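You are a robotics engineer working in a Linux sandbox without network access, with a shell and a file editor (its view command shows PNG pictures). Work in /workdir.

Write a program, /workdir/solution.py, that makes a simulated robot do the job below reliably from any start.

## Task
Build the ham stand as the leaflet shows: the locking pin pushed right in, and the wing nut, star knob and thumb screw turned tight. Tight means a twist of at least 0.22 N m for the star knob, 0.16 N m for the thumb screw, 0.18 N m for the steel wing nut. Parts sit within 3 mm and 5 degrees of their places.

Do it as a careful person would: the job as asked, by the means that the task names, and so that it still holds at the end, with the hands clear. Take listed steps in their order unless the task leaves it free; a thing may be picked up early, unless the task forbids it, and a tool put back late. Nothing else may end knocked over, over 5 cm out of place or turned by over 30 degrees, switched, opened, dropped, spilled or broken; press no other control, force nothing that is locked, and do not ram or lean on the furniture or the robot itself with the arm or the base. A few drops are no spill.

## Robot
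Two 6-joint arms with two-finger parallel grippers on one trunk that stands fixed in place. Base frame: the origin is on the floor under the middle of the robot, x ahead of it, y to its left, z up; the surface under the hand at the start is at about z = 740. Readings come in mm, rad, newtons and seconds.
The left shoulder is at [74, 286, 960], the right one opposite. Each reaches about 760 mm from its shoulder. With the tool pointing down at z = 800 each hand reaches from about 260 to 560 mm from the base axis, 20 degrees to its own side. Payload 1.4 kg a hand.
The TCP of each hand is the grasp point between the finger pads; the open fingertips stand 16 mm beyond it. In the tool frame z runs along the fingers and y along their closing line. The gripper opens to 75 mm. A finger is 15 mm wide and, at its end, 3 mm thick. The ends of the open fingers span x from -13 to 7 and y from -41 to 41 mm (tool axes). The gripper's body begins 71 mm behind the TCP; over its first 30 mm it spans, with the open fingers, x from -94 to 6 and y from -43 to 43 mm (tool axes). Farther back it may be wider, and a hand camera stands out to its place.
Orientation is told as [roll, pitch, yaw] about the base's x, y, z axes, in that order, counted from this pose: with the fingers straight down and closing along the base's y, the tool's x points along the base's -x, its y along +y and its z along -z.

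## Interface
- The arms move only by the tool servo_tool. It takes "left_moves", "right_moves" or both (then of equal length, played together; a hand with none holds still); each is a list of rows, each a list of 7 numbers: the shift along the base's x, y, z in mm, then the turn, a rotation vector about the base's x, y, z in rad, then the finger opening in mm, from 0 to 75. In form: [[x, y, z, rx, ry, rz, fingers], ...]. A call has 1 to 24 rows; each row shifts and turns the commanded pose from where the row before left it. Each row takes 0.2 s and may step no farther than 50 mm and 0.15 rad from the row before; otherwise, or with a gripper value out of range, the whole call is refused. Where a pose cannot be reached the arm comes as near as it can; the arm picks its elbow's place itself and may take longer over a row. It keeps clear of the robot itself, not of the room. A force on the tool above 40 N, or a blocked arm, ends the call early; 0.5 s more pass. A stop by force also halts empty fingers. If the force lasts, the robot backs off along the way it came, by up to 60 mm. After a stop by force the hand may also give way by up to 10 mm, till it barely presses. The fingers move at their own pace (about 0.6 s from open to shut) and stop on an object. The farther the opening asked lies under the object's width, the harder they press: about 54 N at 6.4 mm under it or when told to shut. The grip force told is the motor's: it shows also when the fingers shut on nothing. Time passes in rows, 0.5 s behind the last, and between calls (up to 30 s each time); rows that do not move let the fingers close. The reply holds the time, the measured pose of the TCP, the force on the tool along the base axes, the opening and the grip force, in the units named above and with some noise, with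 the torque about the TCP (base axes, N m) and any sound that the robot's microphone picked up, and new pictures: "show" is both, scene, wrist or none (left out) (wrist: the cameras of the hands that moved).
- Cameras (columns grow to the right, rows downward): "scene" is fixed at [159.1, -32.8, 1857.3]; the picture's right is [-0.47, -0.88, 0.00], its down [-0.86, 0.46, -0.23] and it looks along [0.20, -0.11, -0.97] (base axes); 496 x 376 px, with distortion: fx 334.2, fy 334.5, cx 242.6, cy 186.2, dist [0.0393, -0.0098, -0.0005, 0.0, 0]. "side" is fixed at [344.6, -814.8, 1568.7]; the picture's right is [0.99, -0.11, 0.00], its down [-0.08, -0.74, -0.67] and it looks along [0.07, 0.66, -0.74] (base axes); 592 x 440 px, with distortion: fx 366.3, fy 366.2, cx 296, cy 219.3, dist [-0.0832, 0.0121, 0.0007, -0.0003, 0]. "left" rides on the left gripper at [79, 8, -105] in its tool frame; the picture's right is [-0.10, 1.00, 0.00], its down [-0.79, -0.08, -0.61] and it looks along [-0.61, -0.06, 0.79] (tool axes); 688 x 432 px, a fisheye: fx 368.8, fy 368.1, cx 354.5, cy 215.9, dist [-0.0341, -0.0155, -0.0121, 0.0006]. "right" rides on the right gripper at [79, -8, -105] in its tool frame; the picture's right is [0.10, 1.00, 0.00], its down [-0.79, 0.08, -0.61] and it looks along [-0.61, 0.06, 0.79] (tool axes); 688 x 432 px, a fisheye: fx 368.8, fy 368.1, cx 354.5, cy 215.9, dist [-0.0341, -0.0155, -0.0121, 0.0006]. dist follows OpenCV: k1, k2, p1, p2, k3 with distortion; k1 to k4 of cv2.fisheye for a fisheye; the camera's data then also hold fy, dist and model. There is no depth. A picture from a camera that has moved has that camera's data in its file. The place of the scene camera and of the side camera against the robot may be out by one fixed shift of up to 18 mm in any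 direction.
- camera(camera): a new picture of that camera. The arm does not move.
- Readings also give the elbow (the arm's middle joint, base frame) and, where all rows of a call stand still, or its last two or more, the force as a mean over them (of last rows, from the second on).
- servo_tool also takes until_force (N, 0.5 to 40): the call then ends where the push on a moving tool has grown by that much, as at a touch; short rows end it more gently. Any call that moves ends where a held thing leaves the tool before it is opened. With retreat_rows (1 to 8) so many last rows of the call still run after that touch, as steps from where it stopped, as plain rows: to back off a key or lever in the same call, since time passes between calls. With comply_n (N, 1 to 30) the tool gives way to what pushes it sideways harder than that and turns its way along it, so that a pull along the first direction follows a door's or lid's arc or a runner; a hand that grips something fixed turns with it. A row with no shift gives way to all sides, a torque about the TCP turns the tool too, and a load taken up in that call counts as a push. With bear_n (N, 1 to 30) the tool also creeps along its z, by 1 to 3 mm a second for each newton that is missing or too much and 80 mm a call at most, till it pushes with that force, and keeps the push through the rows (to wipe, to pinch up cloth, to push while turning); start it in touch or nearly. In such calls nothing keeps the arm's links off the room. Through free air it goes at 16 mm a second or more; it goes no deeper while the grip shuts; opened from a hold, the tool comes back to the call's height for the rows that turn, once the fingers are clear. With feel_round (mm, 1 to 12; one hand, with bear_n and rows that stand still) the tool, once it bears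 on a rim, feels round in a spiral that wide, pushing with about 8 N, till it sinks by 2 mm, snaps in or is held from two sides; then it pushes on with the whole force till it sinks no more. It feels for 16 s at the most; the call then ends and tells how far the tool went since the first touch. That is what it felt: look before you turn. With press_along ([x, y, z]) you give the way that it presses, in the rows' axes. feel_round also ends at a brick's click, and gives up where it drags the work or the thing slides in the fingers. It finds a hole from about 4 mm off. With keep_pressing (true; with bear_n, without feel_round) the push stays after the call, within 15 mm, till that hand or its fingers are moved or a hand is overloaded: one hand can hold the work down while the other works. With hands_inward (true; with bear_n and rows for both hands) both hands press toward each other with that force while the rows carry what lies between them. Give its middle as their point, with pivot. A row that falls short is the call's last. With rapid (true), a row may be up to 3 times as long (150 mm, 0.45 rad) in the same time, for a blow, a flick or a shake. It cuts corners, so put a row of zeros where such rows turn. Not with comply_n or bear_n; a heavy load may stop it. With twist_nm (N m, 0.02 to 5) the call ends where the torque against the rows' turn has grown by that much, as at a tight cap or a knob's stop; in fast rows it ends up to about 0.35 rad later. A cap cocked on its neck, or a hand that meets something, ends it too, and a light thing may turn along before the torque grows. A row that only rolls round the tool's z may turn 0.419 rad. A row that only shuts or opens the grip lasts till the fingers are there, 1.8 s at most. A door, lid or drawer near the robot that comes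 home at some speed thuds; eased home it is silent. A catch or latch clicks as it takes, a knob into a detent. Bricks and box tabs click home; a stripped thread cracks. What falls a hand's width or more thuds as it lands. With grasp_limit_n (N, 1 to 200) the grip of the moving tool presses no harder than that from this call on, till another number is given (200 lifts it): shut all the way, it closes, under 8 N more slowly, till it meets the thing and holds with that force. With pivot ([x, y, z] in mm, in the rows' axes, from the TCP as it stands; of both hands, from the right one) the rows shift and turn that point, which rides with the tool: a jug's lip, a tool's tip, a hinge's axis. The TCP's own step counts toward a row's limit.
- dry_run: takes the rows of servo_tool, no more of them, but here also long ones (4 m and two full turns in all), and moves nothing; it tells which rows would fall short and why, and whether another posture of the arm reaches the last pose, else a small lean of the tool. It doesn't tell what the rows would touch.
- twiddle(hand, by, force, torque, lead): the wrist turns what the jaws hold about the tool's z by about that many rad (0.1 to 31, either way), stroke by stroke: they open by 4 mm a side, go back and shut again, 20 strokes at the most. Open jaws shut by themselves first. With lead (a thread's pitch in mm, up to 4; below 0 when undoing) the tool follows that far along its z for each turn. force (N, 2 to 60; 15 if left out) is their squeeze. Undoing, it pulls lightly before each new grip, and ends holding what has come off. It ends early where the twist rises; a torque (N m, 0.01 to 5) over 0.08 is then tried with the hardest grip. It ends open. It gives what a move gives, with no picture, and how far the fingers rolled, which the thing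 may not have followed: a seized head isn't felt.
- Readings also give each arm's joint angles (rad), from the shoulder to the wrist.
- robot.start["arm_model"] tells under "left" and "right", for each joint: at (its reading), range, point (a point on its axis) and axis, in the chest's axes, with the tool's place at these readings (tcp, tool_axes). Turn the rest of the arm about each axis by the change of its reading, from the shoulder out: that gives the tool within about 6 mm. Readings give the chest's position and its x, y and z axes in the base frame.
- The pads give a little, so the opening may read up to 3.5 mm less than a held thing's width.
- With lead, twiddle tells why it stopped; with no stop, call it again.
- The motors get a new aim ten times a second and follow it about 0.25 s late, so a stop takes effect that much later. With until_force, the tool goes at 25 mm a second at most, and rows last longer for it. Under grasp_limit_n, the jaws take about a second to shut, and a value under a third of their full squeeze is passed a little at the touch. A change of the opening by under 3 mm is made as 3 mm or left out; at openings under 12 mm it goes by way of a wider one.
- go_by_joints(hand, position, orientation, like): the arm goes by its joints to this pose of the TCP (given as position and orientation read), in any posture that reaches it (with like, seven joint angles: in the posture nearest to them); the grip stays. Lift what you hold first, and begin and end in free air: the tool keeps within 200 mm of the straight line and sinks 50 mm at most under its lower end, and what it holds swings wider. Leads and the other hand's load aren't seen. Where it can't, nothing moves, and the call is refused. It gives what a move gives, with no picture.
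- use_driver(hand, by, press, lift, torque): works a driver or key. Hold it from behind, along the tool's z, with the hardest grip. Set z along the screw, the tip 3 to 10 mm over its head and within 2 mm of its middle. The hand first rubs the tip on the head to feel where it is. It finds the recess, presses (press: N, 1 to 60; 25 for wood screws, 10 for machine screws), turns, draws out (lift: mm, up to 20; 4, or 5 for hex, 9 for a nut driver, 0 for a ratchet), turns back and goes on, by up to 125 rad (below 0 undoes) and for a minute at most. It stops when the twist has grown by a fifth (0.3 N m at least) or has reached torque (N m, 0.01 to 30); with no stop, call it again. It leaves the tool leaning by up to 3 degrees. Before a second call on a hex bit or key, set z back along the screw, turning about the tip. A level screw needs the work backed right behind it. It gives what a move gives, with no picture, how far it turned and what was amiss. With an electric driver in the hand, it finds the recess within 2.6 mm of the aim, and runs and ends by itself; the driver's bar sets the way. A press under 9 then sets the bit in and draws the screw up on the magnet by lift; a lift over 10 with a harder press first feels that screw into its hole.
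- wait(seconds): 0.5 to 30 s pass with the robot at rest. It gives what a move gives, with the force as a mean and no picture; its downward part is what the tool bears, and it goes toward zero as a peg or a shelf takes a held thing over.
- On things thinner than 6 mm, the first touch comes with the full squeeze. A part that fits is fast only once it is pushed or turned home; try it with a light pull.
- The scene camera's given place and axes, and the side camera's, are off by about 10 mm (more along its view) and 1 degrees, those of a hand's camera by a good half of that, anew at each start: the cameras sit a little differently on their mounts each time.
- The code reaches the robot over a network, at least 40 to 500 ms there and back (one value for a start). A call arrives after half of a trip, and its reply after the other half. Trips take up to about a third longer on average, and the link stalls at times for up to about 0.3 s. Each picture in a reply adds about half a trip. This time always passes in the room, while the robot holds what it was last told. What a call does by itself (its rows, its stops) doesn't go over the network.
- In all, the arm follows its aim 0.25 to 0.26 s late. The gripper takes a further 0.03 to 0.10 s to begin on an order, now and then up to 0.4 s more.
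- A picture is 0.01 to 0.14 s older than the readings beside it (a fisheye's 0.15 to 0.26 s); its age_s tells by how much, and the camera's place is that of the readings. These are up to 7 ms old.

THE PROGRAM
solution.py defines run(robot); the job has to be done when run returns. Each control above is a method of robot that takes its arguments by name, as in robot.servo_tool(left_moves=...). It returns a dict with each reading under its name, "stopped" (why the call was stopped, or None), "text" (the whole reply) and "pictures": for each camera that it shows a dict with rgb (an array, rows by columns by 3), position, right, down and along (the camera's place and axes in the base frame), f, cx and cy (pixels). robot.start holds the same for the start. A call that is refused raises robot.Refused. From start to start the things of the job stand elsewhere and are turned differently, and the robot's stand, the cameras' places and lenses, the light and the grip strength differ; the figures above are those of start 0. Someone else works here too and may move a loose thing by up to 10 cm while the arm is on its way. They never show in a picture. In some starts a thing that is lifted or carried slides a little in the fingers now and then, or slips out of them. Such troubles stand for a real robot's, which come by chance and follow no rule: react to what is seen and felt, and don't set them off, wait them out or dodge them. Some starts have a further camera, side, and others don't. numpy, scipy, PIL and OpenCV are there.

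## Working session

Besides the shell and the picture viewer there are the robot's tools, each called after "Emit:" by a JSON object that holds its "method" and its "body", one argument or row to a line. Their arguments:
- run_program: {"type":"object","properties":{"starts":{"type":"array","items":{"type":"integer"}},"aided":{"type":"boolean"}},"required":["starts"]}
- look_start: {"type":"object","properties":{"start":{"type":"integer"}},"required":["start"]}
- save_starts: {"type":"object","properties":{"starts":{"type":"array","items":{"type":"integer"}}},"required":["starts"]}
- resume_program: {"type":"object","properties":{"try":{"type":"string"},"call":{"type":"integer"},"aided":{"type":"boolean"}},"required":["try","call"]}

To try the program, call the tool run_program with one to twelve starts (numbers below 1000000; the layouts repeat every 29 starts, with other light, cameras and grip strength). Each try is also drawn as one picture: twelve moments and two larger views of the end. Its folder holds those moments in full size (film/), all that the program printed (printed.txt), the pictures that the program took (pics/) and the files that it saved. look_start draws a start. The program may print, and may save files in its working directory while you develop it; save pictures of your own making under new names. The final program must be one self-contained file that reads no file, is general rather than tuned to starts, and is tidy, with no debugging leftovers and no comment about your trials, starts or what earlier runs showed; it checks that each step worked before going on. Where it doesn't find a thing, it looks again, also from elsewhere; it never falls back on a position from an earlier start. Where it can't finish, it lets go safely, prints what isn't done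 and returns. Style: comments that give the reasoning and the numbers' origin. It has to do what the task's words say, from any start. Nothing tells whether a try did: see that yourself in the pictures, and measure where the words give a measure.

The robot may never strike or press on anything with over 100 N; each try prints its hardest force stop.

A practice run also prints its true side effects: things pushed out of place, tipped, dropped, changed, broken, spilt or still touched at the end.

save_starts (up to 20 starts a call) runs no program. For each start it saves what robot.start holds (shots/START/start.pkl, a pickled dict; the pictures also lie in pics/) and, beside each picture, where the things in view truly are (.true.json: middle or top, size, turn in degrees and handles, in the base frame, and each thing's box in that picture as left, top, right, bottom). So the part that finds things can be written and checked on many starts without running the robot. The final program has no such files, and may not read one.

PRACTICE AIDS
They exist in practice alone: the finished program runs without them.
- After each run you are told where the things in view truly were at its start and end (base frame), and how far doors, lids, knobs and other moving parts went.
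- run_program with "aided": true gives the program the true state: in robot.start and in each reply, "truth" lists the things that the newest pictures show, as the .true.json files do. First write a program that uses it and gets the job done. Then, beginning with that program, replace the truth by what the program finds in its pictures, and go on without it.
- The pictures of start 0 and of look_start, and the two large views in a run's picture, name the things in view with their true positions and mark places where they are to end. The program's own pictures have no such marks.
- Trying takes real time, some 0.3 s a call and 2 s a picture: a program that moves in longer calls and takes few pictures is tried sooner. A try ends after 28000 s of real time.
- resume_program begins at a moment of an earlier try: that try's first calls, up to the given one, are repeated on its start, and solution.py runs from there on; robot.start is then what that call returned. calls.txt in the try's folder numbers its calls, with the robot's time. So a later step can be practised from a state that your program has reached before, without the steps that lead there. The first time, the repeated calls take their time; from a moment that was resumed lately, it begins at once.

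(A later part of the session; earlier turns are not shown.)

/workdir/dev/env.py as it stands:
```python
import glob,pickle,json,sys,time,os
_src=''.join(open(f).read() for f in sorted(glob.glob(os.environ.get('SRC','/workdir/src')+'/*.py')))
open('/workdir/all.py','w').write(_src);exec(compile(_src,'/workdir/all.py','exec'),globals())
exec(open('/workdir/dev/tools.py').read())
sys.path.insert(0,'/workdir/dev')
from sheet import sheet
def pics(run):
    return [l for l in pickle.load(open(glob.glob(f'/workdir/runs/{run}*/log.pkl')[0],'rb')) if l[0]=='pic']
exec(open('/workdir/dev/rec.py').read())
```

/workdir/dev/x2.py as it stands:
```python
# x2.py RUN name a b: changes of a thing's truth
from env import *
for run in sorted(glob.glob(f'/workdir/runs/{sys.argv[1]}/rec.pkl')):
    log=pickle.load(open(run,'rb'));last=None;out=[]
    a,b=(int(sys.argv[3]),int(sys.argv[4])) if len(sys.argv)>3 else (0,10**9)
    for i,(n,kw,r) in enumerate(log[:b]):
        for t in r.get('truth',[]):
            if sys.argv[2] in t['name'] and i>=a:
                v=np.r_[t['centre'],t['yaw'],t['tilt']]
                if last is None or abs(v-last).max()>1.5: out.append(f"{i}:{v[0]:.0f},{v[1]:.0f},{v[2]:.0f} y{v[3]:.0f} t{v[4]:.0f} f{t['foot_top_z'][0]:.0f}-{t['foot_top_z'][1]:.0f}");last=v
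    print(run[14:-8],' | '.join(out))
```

```bash
cd /workdir; export OMP_NUM_THREADS=1; python dev/x2.py 066_start34 screw; python dev/x2.py 066_start34 pin;  head -12 runs/066_start34/log.txt | cut -c1-100; python dev/x2.py 066_start51 pin 500 640;  python dev/x2.py 066_start39 pin 730 780; grep -l "leg thumb screw.*spot" runs/*/log.txt; grep -h -B3 -A3 "TROUBLE the locking" runs/066_start44/log.txt | cut -c1-150
```

```text
066_start34 0:629,114,748 y134 t90 f740-756
066_start34 0:363,-138,751 y174 t0 f740-762 | 0:533,360,762 y-85 t0 f740-785 | 1:363,-138,751 y174 t0 f740-762 | 1:533,360,762 y-85 t0 f740-785 | 2:363,-138,751 y174 t0 f740-762 | 2:533,360,762 y-85 t0 f740-785 | 3:363,-138,751 y174 t0 f740-762 | 3:533,360,762 y-85 t0 f740-785 | 4:363,-138,751 y174 t0 f740-762 | 8:533,360,762 y-85 t0 f740-785 | 9:363,-138,751 y174 t0 f740-762 | 9:533,360,762 y-85 t0 f740-785 | 10:363,-138,751 y174 t0 f740-762 | 10:533,360,762 y-85 t0 f740-785 | 11:363,-138,751 y174 t0 f740-762 | 11:533,360,762 y-85 t0 f740-785 | 12:363,-138,751 y174 t0 f740-762 | 12:533,360,762 y-85 t0 f740-785 | 13:363,-138,751 y174 t0 f740-762 | 13:533,360,762 y-85 t0 f740-785 | 14:363,-138,751 y174 t0 f740-762 | 14:533,360,762 y-85 t0 f740-785 | 15:363,-138,751 y174 t0 f740-762 | 15:533,360,762 y-85 t0 f740-785 | 16:363,-138,751 y174 t0 f740-762 | 16:533,360,762 y-85 t0 f740-785 | 17:363,-138,751 y174 t0 f740-762 | 17:533,360,762 y-85 t0 f740-785 | 18:363,-138,751 y174 t0 f740-762 | 18:533,360,762 y-85 t0 f740-785 | 19:363,-138,751 y174 t0 f740-762 | 19:533,360,762 y-85 t0 f740-785 | 20:363,-138,751 y174 t0 f740-762 | 20:533,360,762 y-85 t0 f740-785 | 21:363,-138,751 y174 t0 f740-762 | 21:533,360,762 y-85 t0 f740-785 | 22:363,-138,751 y174 t0 f740-762 | 22:533,360,762 y-85 t0 f740-785 | 23:363,-138,751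 y174 t0 f740-762 | 23:533,360,762 y-85 t0 f740-785 | 24:363,-138,751 y174 t0 f740-762 | 24:533,360,762 y-85 t0 f740-785 | 25:363,-138,751 y174 t0 f740-762 | 25:533,360,762 y-85 t0 f740-785 | 26:363,-138,751 y174 t0 f740-762 | 26:533,360,762 y-85 t0 f740-785 | 27:363,-138,751 y174 t0 f740-762 | 27:533,360,762 y-85 t0 f740-785 | 28:363,-138,751 y174 t0 f740-762 | 28:533,360,762 y-85 t0 f740-785 | 29:363,-138,751 y174 t0 f740-762 | 29:533,360,762 y-85 t0 f740-785 | 30:363,-138,751 y174 t0 f740-762 | 30:533,360,762 y-85 t0 f740-785 | 31:363,-138,751 y174 t0 f740-762 | 31:533,360,762 y-85 t0 f740-785 | 32:363,-138,751 y174 t0 f740-762 | 32:533,360,762 y-85 t0 f740-785 | 33:363,-138,751 y174 t0 f740-762 | 33:533,360,762 y-85 t0 f740-785 | 34:363,-138,751 y174 t0 f740-762 | 34:533,360,762 y-85 t0 f740-785 | 35:363,-138,751 y174 t0 f740-762 | 35:533,360,762 y-85 t0 f740-785 | 36:363,-138,751 y174 t0 f740-762 | 36:533,360,762 y-85 t0 f740-785 | 37:363,-138,751 y174 t0 f740-762 | 37:533,360,762 y-85 t0 f740-785 | 38:363,-138,751 y174 t0 f740-762 | 38:533,360,762 y-85 t0 f740-785 | 39:363,-138,751 y174 t0 f740-762 | 39:533,360,762 y-85 t0 f740-785 | 40:363,-138,751 y174 t0 f740-762 | 40:533,360,762 y-85 t0 f740-785 | 41:363,-138,751 y174 t0 f740-762 | 41:533,360,762 y-85 t0 f740-785 | 42:363,-138,751 y174 t0 f740-762 | 42:533,360,762 y-85 t0 f740-785 | 43:363,-138,751 y174 t0 f740-762 | 43:533,360,762 y-85 t0 f740-785 | 44:363,-138,751 y174 t0 f740-762 | 44:533,360,762 y-85 t0 f740-785 | 45:363,-138,751 y174 t0 f740-762 | 45:533,360,762 y-85 t0 f740-785 | 46:363,-138,751 y174 t0 f740-762 | 46:533,360,762 y-85 t0 f740-785 | 47:363,-138,751 y174 t0 f740-762 | 52:533,360,762 y-85 t0 f740-785 | 53:363,-138,751 y174 t0 f740-762 | 53:533,360,762 y-85 t0 f740-785 | 54:363,-138,751 y174 t0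 f740-762 | 54:533,360,762 y-85 t0 f740-785 | 55:363,-138,751 y174 t0 f740-762 | 55:533,360,762 y-85 t0 f740-785 | 56:363,-138,751 y174 t0 f740-762 | 56:533,360,762 y-85 t0 f740-785 | 57:363,-138,751 y174 t0 f740-762 | 57:533,360,762 y-85 t0 f740-785 | 58:363,-138,751 y174 t0 f740-762 | 58:533,360,762 y-85 t0 f740-785 | 59:363,-138,751 y174 t0 f740-762 | 59:533,360,762 y-85 t0 f740-785 | 60:363,-138,751 y174 t0 f740-762 | 60:533,360,762 y-85 t0 f740-785 | 61:363,-138,751 y174 t0 f740-762 | 61:533,360,762 y-85 t0 f740-785 | 62:363,-138,751 y174 t0 f740-762 | 62:533,360,762 y-85 t0 f740-785 | 63:363,-138,751 y174 t0 f740-762 | 63:533,360,762 y-85 t0 f740-785 | 64:363,-138,751 y174 t0 f740-762 | 64:533,360,762 y-85 t0 f740-785 | 65:363,-138,751 y174 t0 f740-762 | 65:533,360,762 y-85 t0 f740-785 | 66:363,-138,751 y174 t0 f740-762 | 66:533,360,762 y-85 t0 f740-785 | 67:363,-138,751 y174 t0 f740-762 | 67:533,360,762 y-85 t0 f740-785 | 68:363,-138,751 y174 t0 f740-762 | 68:533,360,762 y-85 t0 f740-785 | 69:363,-138,751 y174 t0 f740-762 | 69:533,360,762 y-85 t0 f740-785 | 70:363,-138,751 y174 t0 f740-762 | 70:533,360,762 y-85 t0 f740-785 | 71:363,-138,751 y174 t0 f740-762 | 71:533,360,762 y-85 t0 f740-785 | 72:363,-138,751 y174 t0 f740-762 | 72:533,360,762 y-85 t0 f740-785 | 73:363,-138,751 y174 t0 f740-762 | 73:533,360,762 y-85 t0 f740-785 | 74:363,-138,751 y174 t0 f740-762 | 74:533,360,762 y-85 t0 f740-785 | 75:363,-138,751 y174 t0 f740-762 | 75:533,360,762 y-85 t0 f740-785 | 76:363,-138,751 y174 t0 f740-762 | 76:533,360,762 y-85 t0 f740-785 | 77:363,-138,751 y174 t0 f740-762 | 77:533,360,762 y-85 t0 f740-785 | 78:363,-138,751 y174 t0 f740-762 | 78:533,360,762 y-85 t0 f740-785 | 79:363,-138,751 y174 t0 f740-762 | 79:533,360,762 y-85 t0 f740-785 | 80:363,-138,751 y174 t0 f740-762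 | 80:533,360,762 y-85 t0 f740-785 | 81:363,-138,751 y174 t0 f740-762 | 81:533,360,762 y-85 t0 f740-785 | 82:363,-138,751 y174 t0 f740-762 | 82:533,360,762 y-85 t0 f740-785 | 83:363,-138,751 y174 t0 f740-762 | 83:533,360,762 y-85 t0 f740-785 | 84:363,-138,751 y174 t0 f740-762 | 84:533,360,762 y-85 t0 f740-785 | 85:363,-138,751 y174 t0 f740-762 | 85:533,360,762 y-85 t0 f740-785 | 86:363,-138,751 y174 t0 f740-762 | 86:533,360,762 y-85 t0 f740-785 | 87:363,-138,751 y174 t0 f740-762 | 87:533,360,762 y-85 t0 f740-785 | 88:363,-138,751 y174 t0 f740-762 | 88:533,360,762 y-85 t0 f740-785 | 89:363,-138,751 y174 t0 f740-762 | 89:533,360,762 y-85 t0 f740-785 | 90:363,-138,751 y174 t0 f740-762 | 90:533,360,762 y-85 t0 f740-785 | 91:363,-138,751 y174 t0 f740-762 | 91:533,360,762 y-85 t0 f740-785 | 92:363,-138,751 y174 t0 f740-762 | 92:533,360,762 y-85 t0 f740-785 | 93:363,-138,751 y174 t0 f740-762 | 93:533,360,762 y-85 t0 f740-785 | 94:363,-138,751 y174 t0 f740-762 | 94:533,360,762 y-85 t0 f740-785 | 95:363,-138,751 y174 t0 f740-762 | 95:533,360,762 y-85 t0 f740-785 | 96:363,-138,751 y174 t0 f740-762 | 96:533,360,762 y-85 t0 f740-785 | 97:363,-138,751 y174 t0 f740-762 | 97:533,360,762 y-85 t0 f740-785 | 98:363,-138,751 y174 t0 f740-762 | 98:533,360,762 y-85 t0 f740-785 | 99:363,-138,751 y174 t0 f740-762 | 99:533,360,762 y-85 t0 f740-785 | 100:363,-138,751 y174 t0 f740-762 | 100:533,360,762 y-85 t0 f740-785 | 101:363,-138,751 y174 t0 f740-762 | 101:533,360,762 y-85 t0 f740-785 | 102:363,-138,751 y174 t0 f740-762 | 102:533,360,762 y-85 t0 f740-785 | 103:363,-138,751 y174 t0 f740-762 | 103:533,360,762 y-85 t0 f740-785 | 104:363,-138,751 y174 t0 f740-762 | 104:533,360,762 y-85 t0 f740-785 | 105:363,-138,751 y174 t0 f740-762 | 105:533,360,762 y-85 t0 f740-785 | 106:363,-138,751 y174 t0 f740-762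 | 106:533,360,762 y-85 t0 f740-785 | 107:363,-138,751 y174 t0 f740-762 | 107:533,360,762 y-85 t0 f740-785 | 108:363,-138,751 y174 t0 f740-762 | 108:533,360,762 y-85 t0 f740-785 | 109:363,-138,751 y174 t0 f740-762 | 109:533,360,762 y-85 t0 f740-785 | 110:363,-138,751 y174 t0 f740-762 | 110:533,360,762 y-85 t0 f740-785 | 111:363,-138,751 y174 t0 f740-762 | 111:533,360,762 y-85 t0 f740-785 | 112:363,-138,751 y174 t0 f740-762 | 112:533,360,762 y-85 t0 f740-785 | 113:363,-138,751 y174 t0 f740-762 | 113:533,360,762 y-85 t0 f740-785 | 114:363,-138,751 y174 t0 f740-762 | 114:533,360,762 y-85 t0 f740-785 | 115:363,-138,751 y174 t0 f740-762 | 115:533,360,762 y-85 t0 f740-785 | 116:363,-138,751 y174 t0 f740-762 | 116:533,360,762 y-85 t0 f740-785 | 117:363,-138,751 y174 t0 f740-762 | 117:533,360,762 y-85 t0 f740-785 | 118:363,-138,751 y174 t0 f740-762 | 118:533,360,762 y-85 t0 f740-785 | 119:363,-138,751 y174 t0 f740-762 | 119:533,360,762 y-85 t0 f740-785 | 120:363,-138,751 y174 t0 f740-762 | 120:533,360,762 y-85 t0 f740-785 | 121:363,-138,751 y174 t0 f740-762 | 121:533,360,762 y-85 t0 f740-785 | 122:363,-138,751 y174 t0 f740-762 | 122:533,360,762 y-85 t0 f740-785 | 123:363,-138,751 y174 t0 f740-762 | 123:533,360,762 y-85 t0 f740-785 | 124:363,-138,751 y174 t0 f740-762 | 124:533,360,762 y-85 t0 f740-785 | 125:363,-138,751 y174 t0 f740-762 | 125:533,360,762 y-85 t0 f740-785 | 126:363,-138,751 y174 t0 f740-762 | 126:533,360,762 y-85 t0 f740-785 | 127:363,-138,751 y174 t0 f740-762 | 127:533,360,762 y-85 t0 f740-785 | 128:363,-138,751 y174 t0 f740-762 | 128:533,360,762 y-85 t0 f740-785 | 129:363,-138,751 y174 t0 f740-762 | 129:533,360,762 y-85 t0 f740-785 | 130:363,-138,751 y174 t0 f740-762 | 130:533,360,762 y-85 t0 f740-785 | 131:363,-138,751 y174 t0 f740-762 | 131:533,360,762 y-85 t0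 f740-785 | 132:363,-138,751 y174 t0 f740-762 | 132:533,360,762 y-85 t0 f740-785 | 133:363,-138,751 y174 t0 f740-762 | 133:533,360,762 y-85 t0 f740-785 | 134:363,-138,751 y174 t0 f740-762 | 134:533,360,762 y-85 t0 f740-785 | 135:363,-138,751 y174 t0 f740-762 | 135:533,360,762 y-85 t0 f740-785 | 136:363,-138,751 y174 t0 f740-762 | 138:533,360,762 y-85 t0 f740-785 | 139:363,-138,751 y174 t0 f740-762 | 139:533,360,762 y-85 t0 f740-785 | 140:363,-138,751 y174 t0 f740-762 | 140:533,360,762 y-85 t0 f740-785 | 141:363,-138,751 y174 t0 f740-762 | 141:533,360,762 y-85 t0 f740-785 | 142:363,-138,751 y174 t0 f740-762 | 142:533,360,762 y-85 t0 f740-785 | 143:363,-138,751 y174 t0 f740-762 | 143:533,360,762 y-85 t0 f740-785 | 144:363,-138,751 y174 t0 f740-762 | 144:533,360,762 y-85 t0 f740-785 | 145:363,-138,751 y174 t0 f740-762 | 145:533,360,762 y-85 t0 f740-785 | 146:363,-138,751 y174 t0 f740-762 | 146:533,360,762 y-85 t0 f740-785 | 147:363,-138,751 y174 t0 f740-762 | 147:533,360,762 y-85 t0 f740-785 | 148:363,-138,751 y174 t0 f740-762 | 148:533,360,762 y-85 t0 f740-785 | 149:363,-138,751 y174 t0 f740-762 | 149:533,360,762 y-85 t0 f740-785 | 150:363,-138,751 y174 t0 f740-762 | 150:533,360,762 y-85 t0 f740-785 | 151:363,-138,751 y174 t0 f740-762 | 151:533,360,762 y-85 t0 f740-785 | 152:363,-138,751 y174 t0 f740-762 | 152:533,360,762 y-85 t0 f740-785 | 153:363,-138,751 y174 t0 f740-762 | 153:533,360,762 y-85 t0 f740-785 | 154:363,-138,751 y174 t0 f740-762 | 154:533,360,762 y-85 t0 f740-785 | 155:363,-138,751 y174 t0 f740-762 | 155:533,360,762 y-85 t0 f740-785 | 156:363,-138,751 y174 t0 f740-762 | 156:533,360,762 y-85 t0 f740-785 | 157:363,-138,751 y174 t0 f740-762 | 157:533,360,762 y-85 t0 f740-785 | 158:363,-138,751 y174 t0 f740-762 | 158:533,360,762 y-85 t0 f740-785 | 159:363,-138,751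 y174 t0 f740-762 | 159:533,360,762 y-85 t0 f740-785 | 160:363,-138,751 y174 t0 f740-762 | 160:533,360,762 y-85 t0 f740-785 | 161:363,-138,751 y174 t0 f740-762 | 161:533,360,762 y-85 t0 f740-785 | 162:363,-138,751 y174 t0 f740-762 | 162:533,360,762 y-85 t0 f740-785 | 163:363,-138,751 y174 t0 f740-762 | 163:533,360,762 y-85 t0 f740-785 | 164:363,-138,751 y174 t0 f740-762 | 164:533,360,762 y-85 t0 f740-785 | 165:363,-138,751 y174 t0 f740-762 | 165:533,360,762 y-85 t0 f740-785 | 166:363,-138,751 y174 t0 f740-762 | 166:533,360,762 y-85 t0 f740-785 | 167:363,-138,751 y174 t0 f740-762 | 167:533,360,762 y-85 t0 f740-785 | 168:363,-138,751 y174 t0 f740-762 | 168:533,360,762 y-85 t0 f740-785 | 169:363,-138,751 y174 t0 f740-762 | 169:533,360,762 y-85 t0 f740-785 | 170:363,-138,751 y174 t0 f740-762 | 170:533,360,762 y-85 t0 f740-785 | 171:363,-138,751 y174 t0 f740-762 | 171:533,360,762 y-85 t0 f740-785 | 172:363,-138,751 y174 t0 f740-762 | 172:533,360,762 y-85 t0 f740-785 | 173:363,-138,751 y174 t0 f740-762 | 173:533,360,762 y-85 t0 f740-785 | 174:363,-138,751 y174 t0 f740-762 | 174:533,360,762 y-85 t0 f740-785 | 175:363,-138,751 y174 t0 f740-762 | 175:533,360,762 y-85 t0 f740-785 | 176:363,-138,751 y174 t0 f740-762 | 176:533,360,762 y-85 t0 f740-785 | 177:363,-138,751 y174 t0 f740-762 | 177:533,360,762 y-85 t0 f740-785 | 178:363,-138,751 y174 t0 f740-762 | 178:533,360,762 y-85 t0 f740-785 | 179:363,-138,751 y174 t0 f740-762 | 179:533,360,762 y-85 t0 f740-785 | 180:363,-138,751 y174 t0 f740-762 | 180:533,360,762 y-85 t0 f740-785 | 181:363,-138,751 y174 t0 f740-762 | 181:533,360,762 y-85 t0 f740-785 | 182:363,-138,751 y174 t0 f740-762 | 182:533,360,762 y-85 t0 f740-785 | 183:363,-138,751 y174 t0 f740-762 | 183:533,360,762 y-85 t0 f740-785 | 184:363,-138,751 y174 t0 f740-762 | 184:533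,360,762 y-85 t0 f740-785 | 185:363,-138,751 y174 t0 f740-762 | 185:533,360,762 y-85 t0 f740-785 | 186:363,-138,751 y174 t0 f740-762 | 186:533,360,762 y-85 t0 f740-785 | 187:363,-138,751 y174 t0 f740-762 | 187:533,360,762 y-85 t0 f740-785 | 188:363,-138,751 y174 t0 f740-762 | 188:533,360,762 y-85 t0 f740-785 | 189:363,-138,751 y174 t0 f740-762 | 189:533,360,762 y-85 t0 f740-785 | 190:363,-138,751 y174 t0 f740-762 | 190:533,360,762 y-85 t0 f740-785 | 191:363,-138,751 y174 t0 f740-762 | 191:533,360,762 y-85 t0 f740-785 | 192:363,-138,751 y174 t0 f740-762 | 192:533,360,762 y-85 t0 f740-785 | 193:363,-138,751 y174 t0 f740-762 | 193:533,360,762 y-85 t0 f740-785 | 194:363,-138,751 y174 t0 f740-762 | 194:533,360,762 y-85 t0 f740-785 | 195:363,-138,751 y174 t0 f740-762 | 195:533,360,762 y-85 t0 f740-785 | 196:363,-138,751 y174 t0 f740-762 | 196:533,360,762 y-85 t0 f740-785 | 197:363,-138,751 y174 t0 f740-762 | 197:533,360,762 y-85 t0 f740-785 | 198:363,-138,751 y174 t0 f740-762 | 198:533,360,762 y-85 t0 f740-785 | 199:363,-138,751 y174 t0 f740-762 | 199:533,360,762 y-85 t0 f740-785 | 200:363,-138,751 y174 t0 f740-762 | 200:533,360,762 y-85 t0 f740-785 | 201:363,-138,751 y174 t0 f740-762 | 201:533,360,762 y-85 t0 f740-785 | 202:363,-138,751 y174 t0 f740-762 | 202:533,360,762 y-85 t0 f740-785 | 203:363,-138,751 y174 t0 f740-762 | 203:533,360,762 y-85 t0 f740-785 | 204:363,-138,751 y174 t0 f740-762 | 204:533,360,762 y-85 t0 f740-785 | 205:363,-138,751 y174 t0 f740-762 | 205:533,360,762 y-85 t0 f740-785 | 206:363,-138,751 y174 t0 f740-762 | 206:533,360,762 y-85 t0 f740-785 | 207:366,-138,749 y179 t7 f733-765 | 207:533,360,762 y-85 t0 f740-785 | 208:365,-138,749 y178 t7 f733-765 | 208:533,360,762 y-85 t0 f740-785 | 209:365,-138,749 y178 t7 f733-765 | 209:533,360,762 y-85 t0 f740-785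 | 210:365,-138,749 y178 t7 f733-765 | 210:533,360,762 y-85 t0 f740-785 | 211:365,-138,749 y178 t7 f733-765 | 211:533,360,762 y-85 t0 f740-785 | 212:365,-138,749 y178 t7 f733-765 | 212:533,360,762 y-85 t0 f740-785 | 213:365,-138,749 y178 t7 f733-765 | 213:533,360,762 y-85 t0 f740-785 | 214:365,-138,749 y178 t7 f733-765 | 214:533,360,762 y-85 t0 f740-785 | 215:365,-138,749 y178 t7 f733-765 | 215:533,360,762 y-85 t0 f740-785 | 216:365,-138,749 y178 t7 f733-765 | 216:533,360,762 y-85 t0 f740-785 | 217:365,-138,749 y178 t7 f733-765 | 217:533,360,762 y-85 t0 f740-785 | 218:365,-138,749 y178 t7 f733-765 | 218:533,360,762 y-85 t0 f740-785 | 219:365,-138,749 y178 t7 f733-765 | 219:533,360,762 y-85 t0 f740-785 | 220:365,-138,749 y178 t7 f733-765 | 220:533,360,762 y-85 t0 f740-785 | 221:365,-138,749 y178 t7 f733-765 | 221:533,360,762 y-85 t0 f740-785 | 222:365,-138,749 y178 t7 f733-765 | 222:533,360,762 y-85 t0 f740-785 | 223:365,-138,749 y178 t7 f733-765 | 223:533,360,762 y-85 t0 f740-785 | 224:365,-138,749 y178 t7 f733-765 | 227:533,360,762 y-85 t0 f740-785 | 228:365,-138,749 y178 t7 f733-765 | 228:533,360,762 y-85 t0 f740-785 | 229:365,-138,749 y178 t7 f733-765 | 229:533,360,762 y-85 t0 f740-785 | 230:365,-138,749 y178 t7 f733-765 | 230:533,360,762 y-85 t0 f740-785 | 231:365,-138,749 y178 t7 f733-765 | 231:533,360,762 y-85 t0 f740-785 | 232:365,-138,749 y178 t7 f733-765 | 232:533,360,762 y-85 t0 f740-785 | 233:365,-138,749 y178 t7 f733-765 | 233:533,360,762 y-85 t0 f740-785 | 234:365,-138,749 y178 t7 f733-765 | 234:533,360,762 y-85 t0 f740-785 | 235:365,-138,749 y178 t7 f733-765 | 235:533,360,762 y-85 t0 f740-785 | 236:365,-138,749 y178 t7 f733-765 | 236:533,360,762 y-85 t0 f740-785 | 237:365,-138,749 y178 t7 f733-765 | 237:533,360,762 y-85 t0 f740-785 | 238:365,-138,749 y178 t7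 f733-765 | 238:533,360,762 y-85 t0 f740-785
prepare spiked rest 1.5
prepare wing nut 1.2
prepare upright 0.3
prepare locking pin 0.7
prepare wooden arm 0.9
prepare star knob 0.5
prepare hoof ring 0.8
prepare thumb screw inf
confirm thumb screw 2 2 [37.8]
 rest -0,0,0 -0 | board -0,-1,3 -0 | g nut 1,-0,-0 -1 | right 1,-1,0 -90 | g pin 1,0,-0 -1 | n arm -
[61] t=843  == ck begin0 call 61
confirm spiked rest 2 2 [125.7]
066_start51 500:272,-278,751 y148 t0 f740-762 | 500:591,268,762 y-85 t0 f740-785 | 501:272,-278,751 y148 t0 f740-762 | 501:591,268,762 y-85 t0 f740-785 | 502:272,-278,751 y148 t0 f740-762 | 502:591,268,762 y-85 t0 f740-785 | 503:272,-278,751 y148 t0 f740-762 | 503:591,268,762 y-85 t0 f740-785 | 504:272,-278,751 y148 t0 f740-762 | 504:591,268,762 y-85 t0 f740-785 | 505:272,-278,751 y148 t0 f740-762 | 505:591,268,762 y-85 t0 f740-785 | 506:272,-278,751 y148 t0 f740-762 | 506:591,268,762 y-85 t0 f740-785 | 507:272,-278,751 y148 t0 f740-762 | 507:591,268,762 y-85 t0 f740-785 | 508:272,-278,751 y148 t0 f740-762 | 508:591,268,762 y-85 t0 f740-785 | 509:272,-278,751 y148 t0 f740-762 | 509:591,268,762 y-85 t0 f740-785 | 510:272,-278,751 y148 t0 f740-762 | 510:591,268,762 y-85 t0 f740-785 | 511:272,-278,751 y148 t0 f740-762 | 511:591,268,762 y-85 t0 f740-785 | 512:272,-278,751 y148 t0 f740-762 | 512:591,268,762 y-85 t0 f740-785 | 513:272,-278,751 y148 t0 f740-762 | 513:591,268,762 y-85 t0 f740-785 | 514:272,-278,751 y148 t0 f740-762 | 514:591,268,762 y-85 t0 f740-785 | 515:272,-278,751 y148 t0 f740-762 | 515:591,268,762 y-85 t0 f740-785 | 516:272,-278,751 y148 t0 f740-762 | 516:591,268,762 y-85 t0 f740-785 | 517:272,-278,751 y148 t0 f740-762 | 517:591,268,762 y-85 t0 f740-785 | 518:272,-278,751 y148 t0 f740-762 | 518:591,268,762 y-85 t0 f740-785 | 519:272,-278,751 y148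 t0 f740-762 | 519:591,268,762 y-85 t0 f740-785 | 520:272,-278,751 y148 t0 f740-762 | 520:591,268,762 y-85 t0 f740-785 | 521:272,-278,751 y148 t0 f740-762 | 521:591,268,762 y-85 t0 f740-785 | 522:272,-278,751 y148 t0 f740-762 | 522:591,268,762 y-85 t0 f740-785 | 523:272,-278,751 y148 t0 f740-762 | 523:591,268,762 y-85 t0 f740-785 | 524:272,-278,751 y148 t0 f740-762 | 524:591,268,762 y-85 t0 f740-785 | 525:272,-278,751 y148 t0 f740-762 | 525:591,268,762 y-85 t0 f740-785 | 526:272,-278,751 y148 t0 f740-762 | 526:591,268,762 y-85 t0 f740-785 | 527:272,-278,751 y148 t0 f740-762 | 527:591,268,762 y-85 t0 f740-785 | 528:272,-278,751 y148 t0 f740-762 | 528:591,268,762 y-85 t0 f740-785 | 529:272,-278,751 y148 t0 f740-762 | 529:591,268,762 y-85 t0 f740-785 | 530:272,-278,751 y148 t0 f740-762 | 530:591,268,762 y-85 t0 f740-785 | 531:272,-278,751 y148 t0 f740-762 | 531:591,268,762 y-85 t0 f740-785 | 532:272,-278,751 y148 t0 f740-762 | 532:591,268,762 y-85 t0 f740-785 | 533:272,-278,751 y148 t0 f740-762 | 533:591,268,762 y-85 t0 f740-785 | 534:272,-278,751 y148 t0 f740-762 | 534:591,268,762 y-85 t0 f740-785 | 535:272,-278,751 y148 t0 f740-762 | 535:591,268,762 y-85 t0 f740-785 | 536:272,-278,751 y148 t0 f740-762 | 538:591,268,762 y-85 t0 f740-785 | 539:272,-278,751 y148 t0 f740-762 | 539:591,268,762 y-85 t0 f740-785 | 540:272,-278,751 y148 t0 f740-762 | 540:591,268,762 y-85 t0 f740-785 | 541:272,-278,751 y148 t0 f740-762 | 541:591,268,762 y-85 t0 f740-785 | 542:272,-278,751 y148 t0 f740-762 | 542:591,268,762 y-85 t0 f740-785 | 543:272,-278,751 y148 t0 f740-762 | 543:591,268,762 y-85 t0 f740-785 | 544:272,-278,751 y148 t0 f740-762 | 544:591,268,762 y-85 t0 f740-785 | 545:272,-278,751 y148 t0 f740-762 | 545:591,268,762 y-85 t0 f740-785 | 546:272,-278,751 y148 t0 f740-762 | 546:591,268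,762 y-85 t0 f740-785 | 547:272,-278,751 y148 t0 f740-762 | 547:591,268,762 y-85 t0 f740-785 | 548:272,-278,751 y148 t0 f740-762 | 548:591,268,762 y-85 t0 f740-785 | 549:272,-278,751 y148 t0 f740-762 | 549:591,268,762 y-85 t0 f740-785 | 550:272,-278,751 y148 t0 f740-762 | 550:591,268,762 y-85 t0 f740-785 | 551:272,-278,751 y148 t0 f740-762 | 551:591,268,762 y-85 t0 f740-785 | 552:272,-278,751 y148 t0 f740-762 | 552:591,268,762 y-85 t0 f740-785 | 553:272,-278,751 y148 t0 f740-762 | 553:591,268,762 y-85 t0 f740-785 | 554:272,-278,751 y148 t0 f740-762 | 554:591,268,762 y-85 t0 f740-785 | 555:272,-278,751 y148 t0 f740-762 | 555:591,268,762 y-85 t0 f740-785 | 556:272,-278,751 y148 t0 f740-762 | 556:591,268,762 y-85 t0 f740-785 | 557:272,-278,751 y148 t0 f740-762 | 557:591,268,762 y-85 t0 f740-785 | 558:272,-278,751 y148 t0 f740-762 | 558:591,268,762 y-85 t0 f740-785 | 559:272,-278,751 y148 t0 f740-762 | 559:591,268,762 y-85 t0 f740-785 | 560:272,-278,751 y148 t0 f740-762 | 560:591,268,762 y-85 t0 f740-785 | 561:272,-278,751 y148 t0 f740-762 | 561:591,268,762 y-85 t0 f740-785 | 562:272,-278,751 y148 t0 f740-762 | 562:591,268,762 y-85 t0 f740-785 | 563:272,-278,751 y148 t0 f740-762 | 563:591,268,762 y-85 t0 f740-785 | 564:272,-278,751 y148 t0 f740-762 | 564:591,268,762 y-85 t0 f740-785 | 565:272,-278,751 y148 t0 f740-762 | 565:591,268,762 y-85 t0 f740-785 | 566:272,-278,751 y148 t0 f740-762 | 566:591,268,762 y-85 t0 f740-785 | 567:272,-278,751 y148 t0 f740-762 | 567:591,268,762 y-85 t0 f740-785 | 568:272,-278,751 y148 t0 f740-762 | 568:591,268,762 y-85 t0 f740-785 | 569:272,-278,751 y148 t0 f740-762 | 569:591,268,762 y-85 t0 f740-785 | 570:272,-278,751 y148 t0 f740-762 | 570:591,268,762 y-85 t0 f740-785 | 571:272,-278,751 y148 t0 f740-762 | 571:591,268,762 y-85 t0 f740-785 | 572:272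,-278,751 y148 t0 f740-762 | 572:591,268,762 y-85 t0 f740-785 | 573:272,-278,751 y148 t0 f740-762 | 573:591,268,762 y-85 t0 f740-785 | 574:272,-278,751 y148 t0 f740-762 | 574:591,268,762 y-85 t0 f740-785 | 575:272,-278,751 y148 t0 f740-762 | 575:591,268,762 y-85 t0 f740-785 | 576:272,-278,751 y148 t0 f740-762 | 576:591,268,762 y-85 t0 f740-785 | 577:272,-278,751 y148 t0 f740-762 | 577:591,268,762 y-85 t0 f740-785 | 578:272,-278,751 y148 t0 f740-762 | 578:591,268,762 y-85 t0 f740-785 | 579:272,-278,751 y148 t0 f740-762 | 579:591,268,762 y-85 t0 f740-785 | 580:272,-278,751 y148 t0 f740-762 | 580:591,268,762 y-85 t0 f740-785 | 581:272,-278,751 y148 t0 f740-762 | 581:591,268,762 y-85 t0 f740-785 | 582:272,-278,751 y148 t0 f740-762 | 582:591,268,762 y-85 t0 f740-785 | 583:272,-278,751 y148 t0 f740-762 | 583:591,268,762 y-85 t0 f740-785 | 584:272,-278,751 y148 t0 f740-762 | 584:591,268,762 y-85 t0 f740-785 | 585:272,-278,751 y148 t0 f740-762 | 585:591,268,762 y-85 t0 f740-785 | 586:272,-278,751 y148 t0 f740-762 | 586:591,268,762 y-85 t0 f740-785 | 587:272,-278,751 y148 t0 f740-762 | 587:591,268,762 y-85 t0 f740-785 | 588:272,-278,751 y148 t0 f740-762 | 588:591,268,762 y-85 t0 f740-785 | 589:272,-278,751 y148 t0 f740-762 | 589:591,268,762 y-85 t0 f740-785 | 590:272,-278,751 y148 t0 f740-762 | 590:591,268,762 y-85 t0 f740-785 | 591:272,-278,751 y148 t0 f740-762 | 591:591,268,762 y-85 t0 f740-785 | 592:272,-278,751 y148 t0 f740-762 | 592:591,268,762 y-85 t0 f740-785 | 593:272,-278,751 y148 t0 f740-762 | 593:591,268,762 y-85 t0 f740-785 | 594:272,-278,751 y148 t0 f740-762 | 594:591,268,762 y-85 t0 f740-785 | 595:272,-278,751 y148 t0 f740-762 | 595:591,268,762 y-85 t0 f740-785 | 596:272,-278,751 y148 t0 f740-762 | 596:591,268,762 y-85 t0 f740-785 | 597:272,-278,751 y148 t0 f740-762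 | 597:591,268,762 y-85 t0 f740-785 | 598:272,-278,751 y148 t0 f740-762 | 598:591,268,762 y-85 t0 f740-785 | 599:272,-278,751 y148 t0 f740-762 | 599:591,268,762 y-85 t0 f740-785 | 600:272,-278,751 y148 t0 f740-762 | 600:591,268,762 y-85 t0 f740-785 | 601:272,-278,751 y148 t0 f740-762 | 601:591,268,762 y-85 t0 f740-785 | 602:272,-278,751 y148 t0 f740-762 | 602:591,268,762 y-85 t0 f740-785 | 603:272,-278,751 y148 t0 f740-762 | 603:591,268,762 y-85 t0 f740-785 | 604:272,-278,751 y148 t0 f740-762 | 604:591,268,762 y-85 t0 f740-785 | 605:272,-278,751 y148 t0 f740-762 | 605:591,268,762 y-85 t0 f740-785 | 606:272,-278,751 y148 t0 f740-762 | 606:591,268,762 y-85 t0 f740-785 | 607:272,-278,751 y148 t0 f740-762 | 607:591,268,762 y-85 t0 f740-785 | 608:272,-278,751 y148 t0 f740-762 | 608:591,268,762 y-85 t0 f740-785 | 609:272,-278,751 y148 t0 f740-762 | 609:591,268,762 y-85 t0 f740-785 | 610:272,-278,751 y148 t0 f740-762 | 610:591,268,762 y-85 t0 f740-785 | 611:272,-278,751 y148 t0 f740-762 | 611:591,268,762 y-85 t0 f740-785 | 612:272,-278,751 y148 t0 f740-762 | 612:591,268,762 y-85 t0 f740-785 | 613:272,-278,751 y148 t0 f740-762 | 613:591,268,762 y-85 t0 f740-785 | 614:272,-278,751 y148 t0 f740-762 | 614:591,268,762 y-85 t0 f740-785 | 615:272,-278,751 y148 t0 f740-762 | 615:591,268,762 y-85 t0 f740-785 | 616:272,-278,751 y148 t0 f740-762 | 616:591,268,762 y-85 t0 f740-785 | 617:272,-278,751 y148 t0 f740-762 | 617:591,268,762 y-85 t0 f740-785 | 618:272,-278,751 y148 t0 f740-762 | 618:591,268,762 y-85 t0 f740-785 | 619:272,-278,751 y148 t0 f740-762 | 619:591,268,762 y-85 t0 f740-785 | 620:272,-278,751 y148 t0 f740-762 | 620:591,268,762 y-85 t0 f740-785 | 621:272,-278,751 y148 t0 f740-762 | 621:591,268,762 y-85 t0 f740-785 | 622:272,-278,751 y148 t0 f740-762 | 622:591,268,762 y-85 t0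 f740-785 | 623:272,-278,751 y148 t0 f740-762 | 623:591,268,762 y-85 t0 f740-785 | 624:272,-278,751 y148 t0 f740-762 | 624:591,268,762 y-85 t0 f740-785 | 625:272,-278,751 y148 t0 f740-762 | 625:591,268,762 y-85 t0 f740-785 | 626:272,-278,751 y148 t0 f740-762 | 626:591,268,762 y-85 t0 f740-785 | 627:272,-278,751 y148 t0 f740-762 | 627:591,268,762 y-85 t0 f740-785 | 628:272,-278,751 y148 t0 f740-762 | 628:591,268,762 y-85 t0 f740-785 | 629:274,-275,751 y147 t2 f738-763 | 629:591,268,762 y-85 t0 f740-785 | 630:272,-276,794 y147 t2 f782-806 | 630:591,268,762 y-85 t0 f740-785 | 631:272,-276,794 y147 t2 f782-806 | 631:591,268,762 y-85 t0 f740-785 | 632:399,-341,796 y140 t1 f784-807 | 632:591,268,762 y-85 t0 f740-785 | 633:399,-341,796 y140 t1 f784-807 | 633:591,268,762 y-85 t0 f740-785 | 634:397,-340,760 y140 t2 f747-773 | 634:591,268,762 y-85 t0 f740-785 | 635:398,-340,760 y140 t2 f747-772 | 635:591,268,762 y-85 t0 f740-785 | 636:399,-339,752 y140 t2 f740-765 | 636:591,268,762 y-85 t0 f740-785 | 637:399,-339,752 y140 t2 f740-765 | 637:591,268,762 y-85 t0 f740-785 | 638:399,-339,751 y140 t0 f740-762 | 638:591,268,762 y-85 t0 f740-785 | 639:399,-339,751 y140 t0 f740-762 | 639:591,268,762 y-85 t0 f740-785
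066_start39 730:354,-376,751 y123 t0 f740-762 | 730:523,260,762 y-92 t0 f740-785 | 731:354,-376,751 y123 t0 f740-762 | 731:523,260,762 y-92 t0 f740-785 | 732:354,-376,751 y123 t0 f740-762 | 732:523,260,762 y-92 t0 f740-785 | 733:354,-376,751 y123 t0 f740-762 | 733:523,260,762 y-92 t0 f740-785 | 734:354,-376,751 y123 t0 f740-762 | 734:523,260,762 y-92 t0 f740-785 | 735:354,-376,751 y123 t0 f740-762 | 735:523,260,762 y-92 t0 f740-785 | 736:354,-376,751 y123 t0 f740-762 | 736:523,260,762 y-92 t0 f740-785 | 737:354,-376,751 y123 t0 f740-762 | 737:523,260,762 y-92 t0 f740-785 | 738:354,-376,751 y123 t0 f740-762 | 738:523,260,762 y-92 t0 f740-785 | 739:354,-376,751 y123 t0 f740-762 | 739:523,260,762 y-92 t0 f740-785 | 740:354,-376,751 y123 t0 f740-762 | 740:523,260,762 y-92 t0 f740-785 | 741:354,-376,751 y123 t0 f740-762 | 741:523,260,762 y-92 t0 f740-785 | 742:354,-376,751 y123 t0 f740-762 | 742:523,260,762 y-92 t0 f740-785 | 743:354,-376,751 y123 t0 f740-762 | 743:523,260,762 y-92 t0 f740-785 | 744:354,-376,751 y123 t0 f740-762 | 744:523,260,762 y-92 t0 f740-785 | 745:354,-376,751 y123 t0 f740-762 | 745:523,260,762 y-92 t0 f740-785 | 746:354,-376,751 y123 t0 f740-762 | 746:523,260,762 y-92 t0 f740-785 | 747:354,-376,751 y122 t1 f739-763 | 747:523,260,762 y-92 t0 f740-785 | 748:352,-374,795 y122 t1 f784-807 | 748:523,260,762 y-92 t0 f740-785 | 749:352,-374,795 y122 t1 f784-807 | 749:523,260,762 y-92 t0 f740-785 | 750:387,-304,876 y-177 t26 f855-897 | 750:523,260,762 y-92 t0 f740-785 | 751:404,-137,852 y-66 t20 f826-877 | 751:523,260,762 y-92 t0 f740-785 | 752:366,-66,795 y-21 t3 f783-807 | 752:523,260,762 y-92 t0 f740-785 | 753:366,-66,795 y-21 t3 f783-807 | 753:523,260,762 y-92 t0 f740-785 | 754:364,-71,760 y-21 t7 f746-774 | 754:523,260,762 y-92 t0 f740-785 | 755:366,-69,761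 y-21 t7 f748-774 | 755:523,260,762 y-92 t0 f740-785 | 756:366,-66,758 y-21 t6 f746-771 | 756:523,260,762 y-92 t0 f740-785 | 757:364,-67,759 y-22 t6 f747-772 | 757:523,260,762 y-92 t0 f740-785 | 758:366,-67,752 y-21 t6 f739-764 | 758:523,260,762 y-92 t0 f740-785 | 759:366,-67,752 y-21 t6 f739-764 | 759:523,260,762 y-92 t0 f740-785 | 760:366,-67,751 y-21 t0 f740-762 | 760:523,260,762 y-92 t0 f740-785 | 761:366,-67,751 y-21 t0 f740-762 | 761:523,260,762 y-92 t0 f740-785 | 762:366,-67,751 y-21 t0 f740-762 | 762:523,260,762 y-92 t0 f740-785 | 763:366,-67,751 y-21 t0 f740-762 | 763:523,260,762 y-92 t0 f740-785 | 764:366,-67,751 y-21 t0 f740-762 | 764:523,260,762 y-92 t0 f740-785 | 765:366,-67,751 y-21 t0 f740-762 | 765:523,260,762 y-92 t0 f740-785 | 766:366,-67,751 y-21 t0 f740-762 | 766:523,260,762 y-92 t0 f740-785 | 767:366,-67,751 y-21 t0 f740-762 | 767:523,260,762 y-92 t0 f740-785 | 768:366,-67,751 y-21 t0 f740-762 | 768:523,260,762 y-92 t0 f740-785 | 769:366,-67,751 y-21 t0 f740-762 | 769:523,260,762 y-92 t0 f740-785 | 770:366,-67,751 y-21 t0 f740-762 | 770:523,260,762 y-92 t0 f740-785 | 771:366,-67,751 y-21 t0 f740-762 | 771:523,260,762 y-92 t0 f740-785 | 772:365,-67,751 y-21 t0 f740-762 | 772:523,260,762 y-92 t0 f740-785 | 773:365,-67,793 y-21 t0 f782-804 | 773:523,260,762 y-92 t0 f740-785 | 774:365,-67,793 y-21 t0 f782-804 | 774:523,260,762 y-92 t0 f740-785 | 775:443,-275,785 y-92 t2 f773-798 | 775:523,260,762 y-92 t0 f740-785 | 776:443,-275,785 y-92 t2 f772-797 | 776:523,260,762 y-92 t0 f740-785 | 777:443,-275,785 y-92 t2 f772-797 | 777:523,260,762 y-92 t0 f740-785 | 778:443,-275,784 y-92 t2 f772-797 | 778:523,260,762 y-92 t0 f740-785 | 779:443,-275,785 y-92 t2 f772-797 | 779:523,260,762 y-92 t0 f740-785
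runs/065_start4/log.txt
  push 15.1 1.4 [5.1 0.5 0.5]
  push 1.4 1.2 [5.6 1.  0.5]
inspect locking pin 2 2 [2.6 1.5] locking pin in board [149.4 -19.1  44. ] yaw -1 tilt 12 foot [770.0, 798.0]
[767] TROUBLE the locking pin is not home attempt < attempt < persist
== ck trouble0 call 767
A step has failed: the locking pin is not home.
confirm board 2 2 [255.4 -10.1]
```

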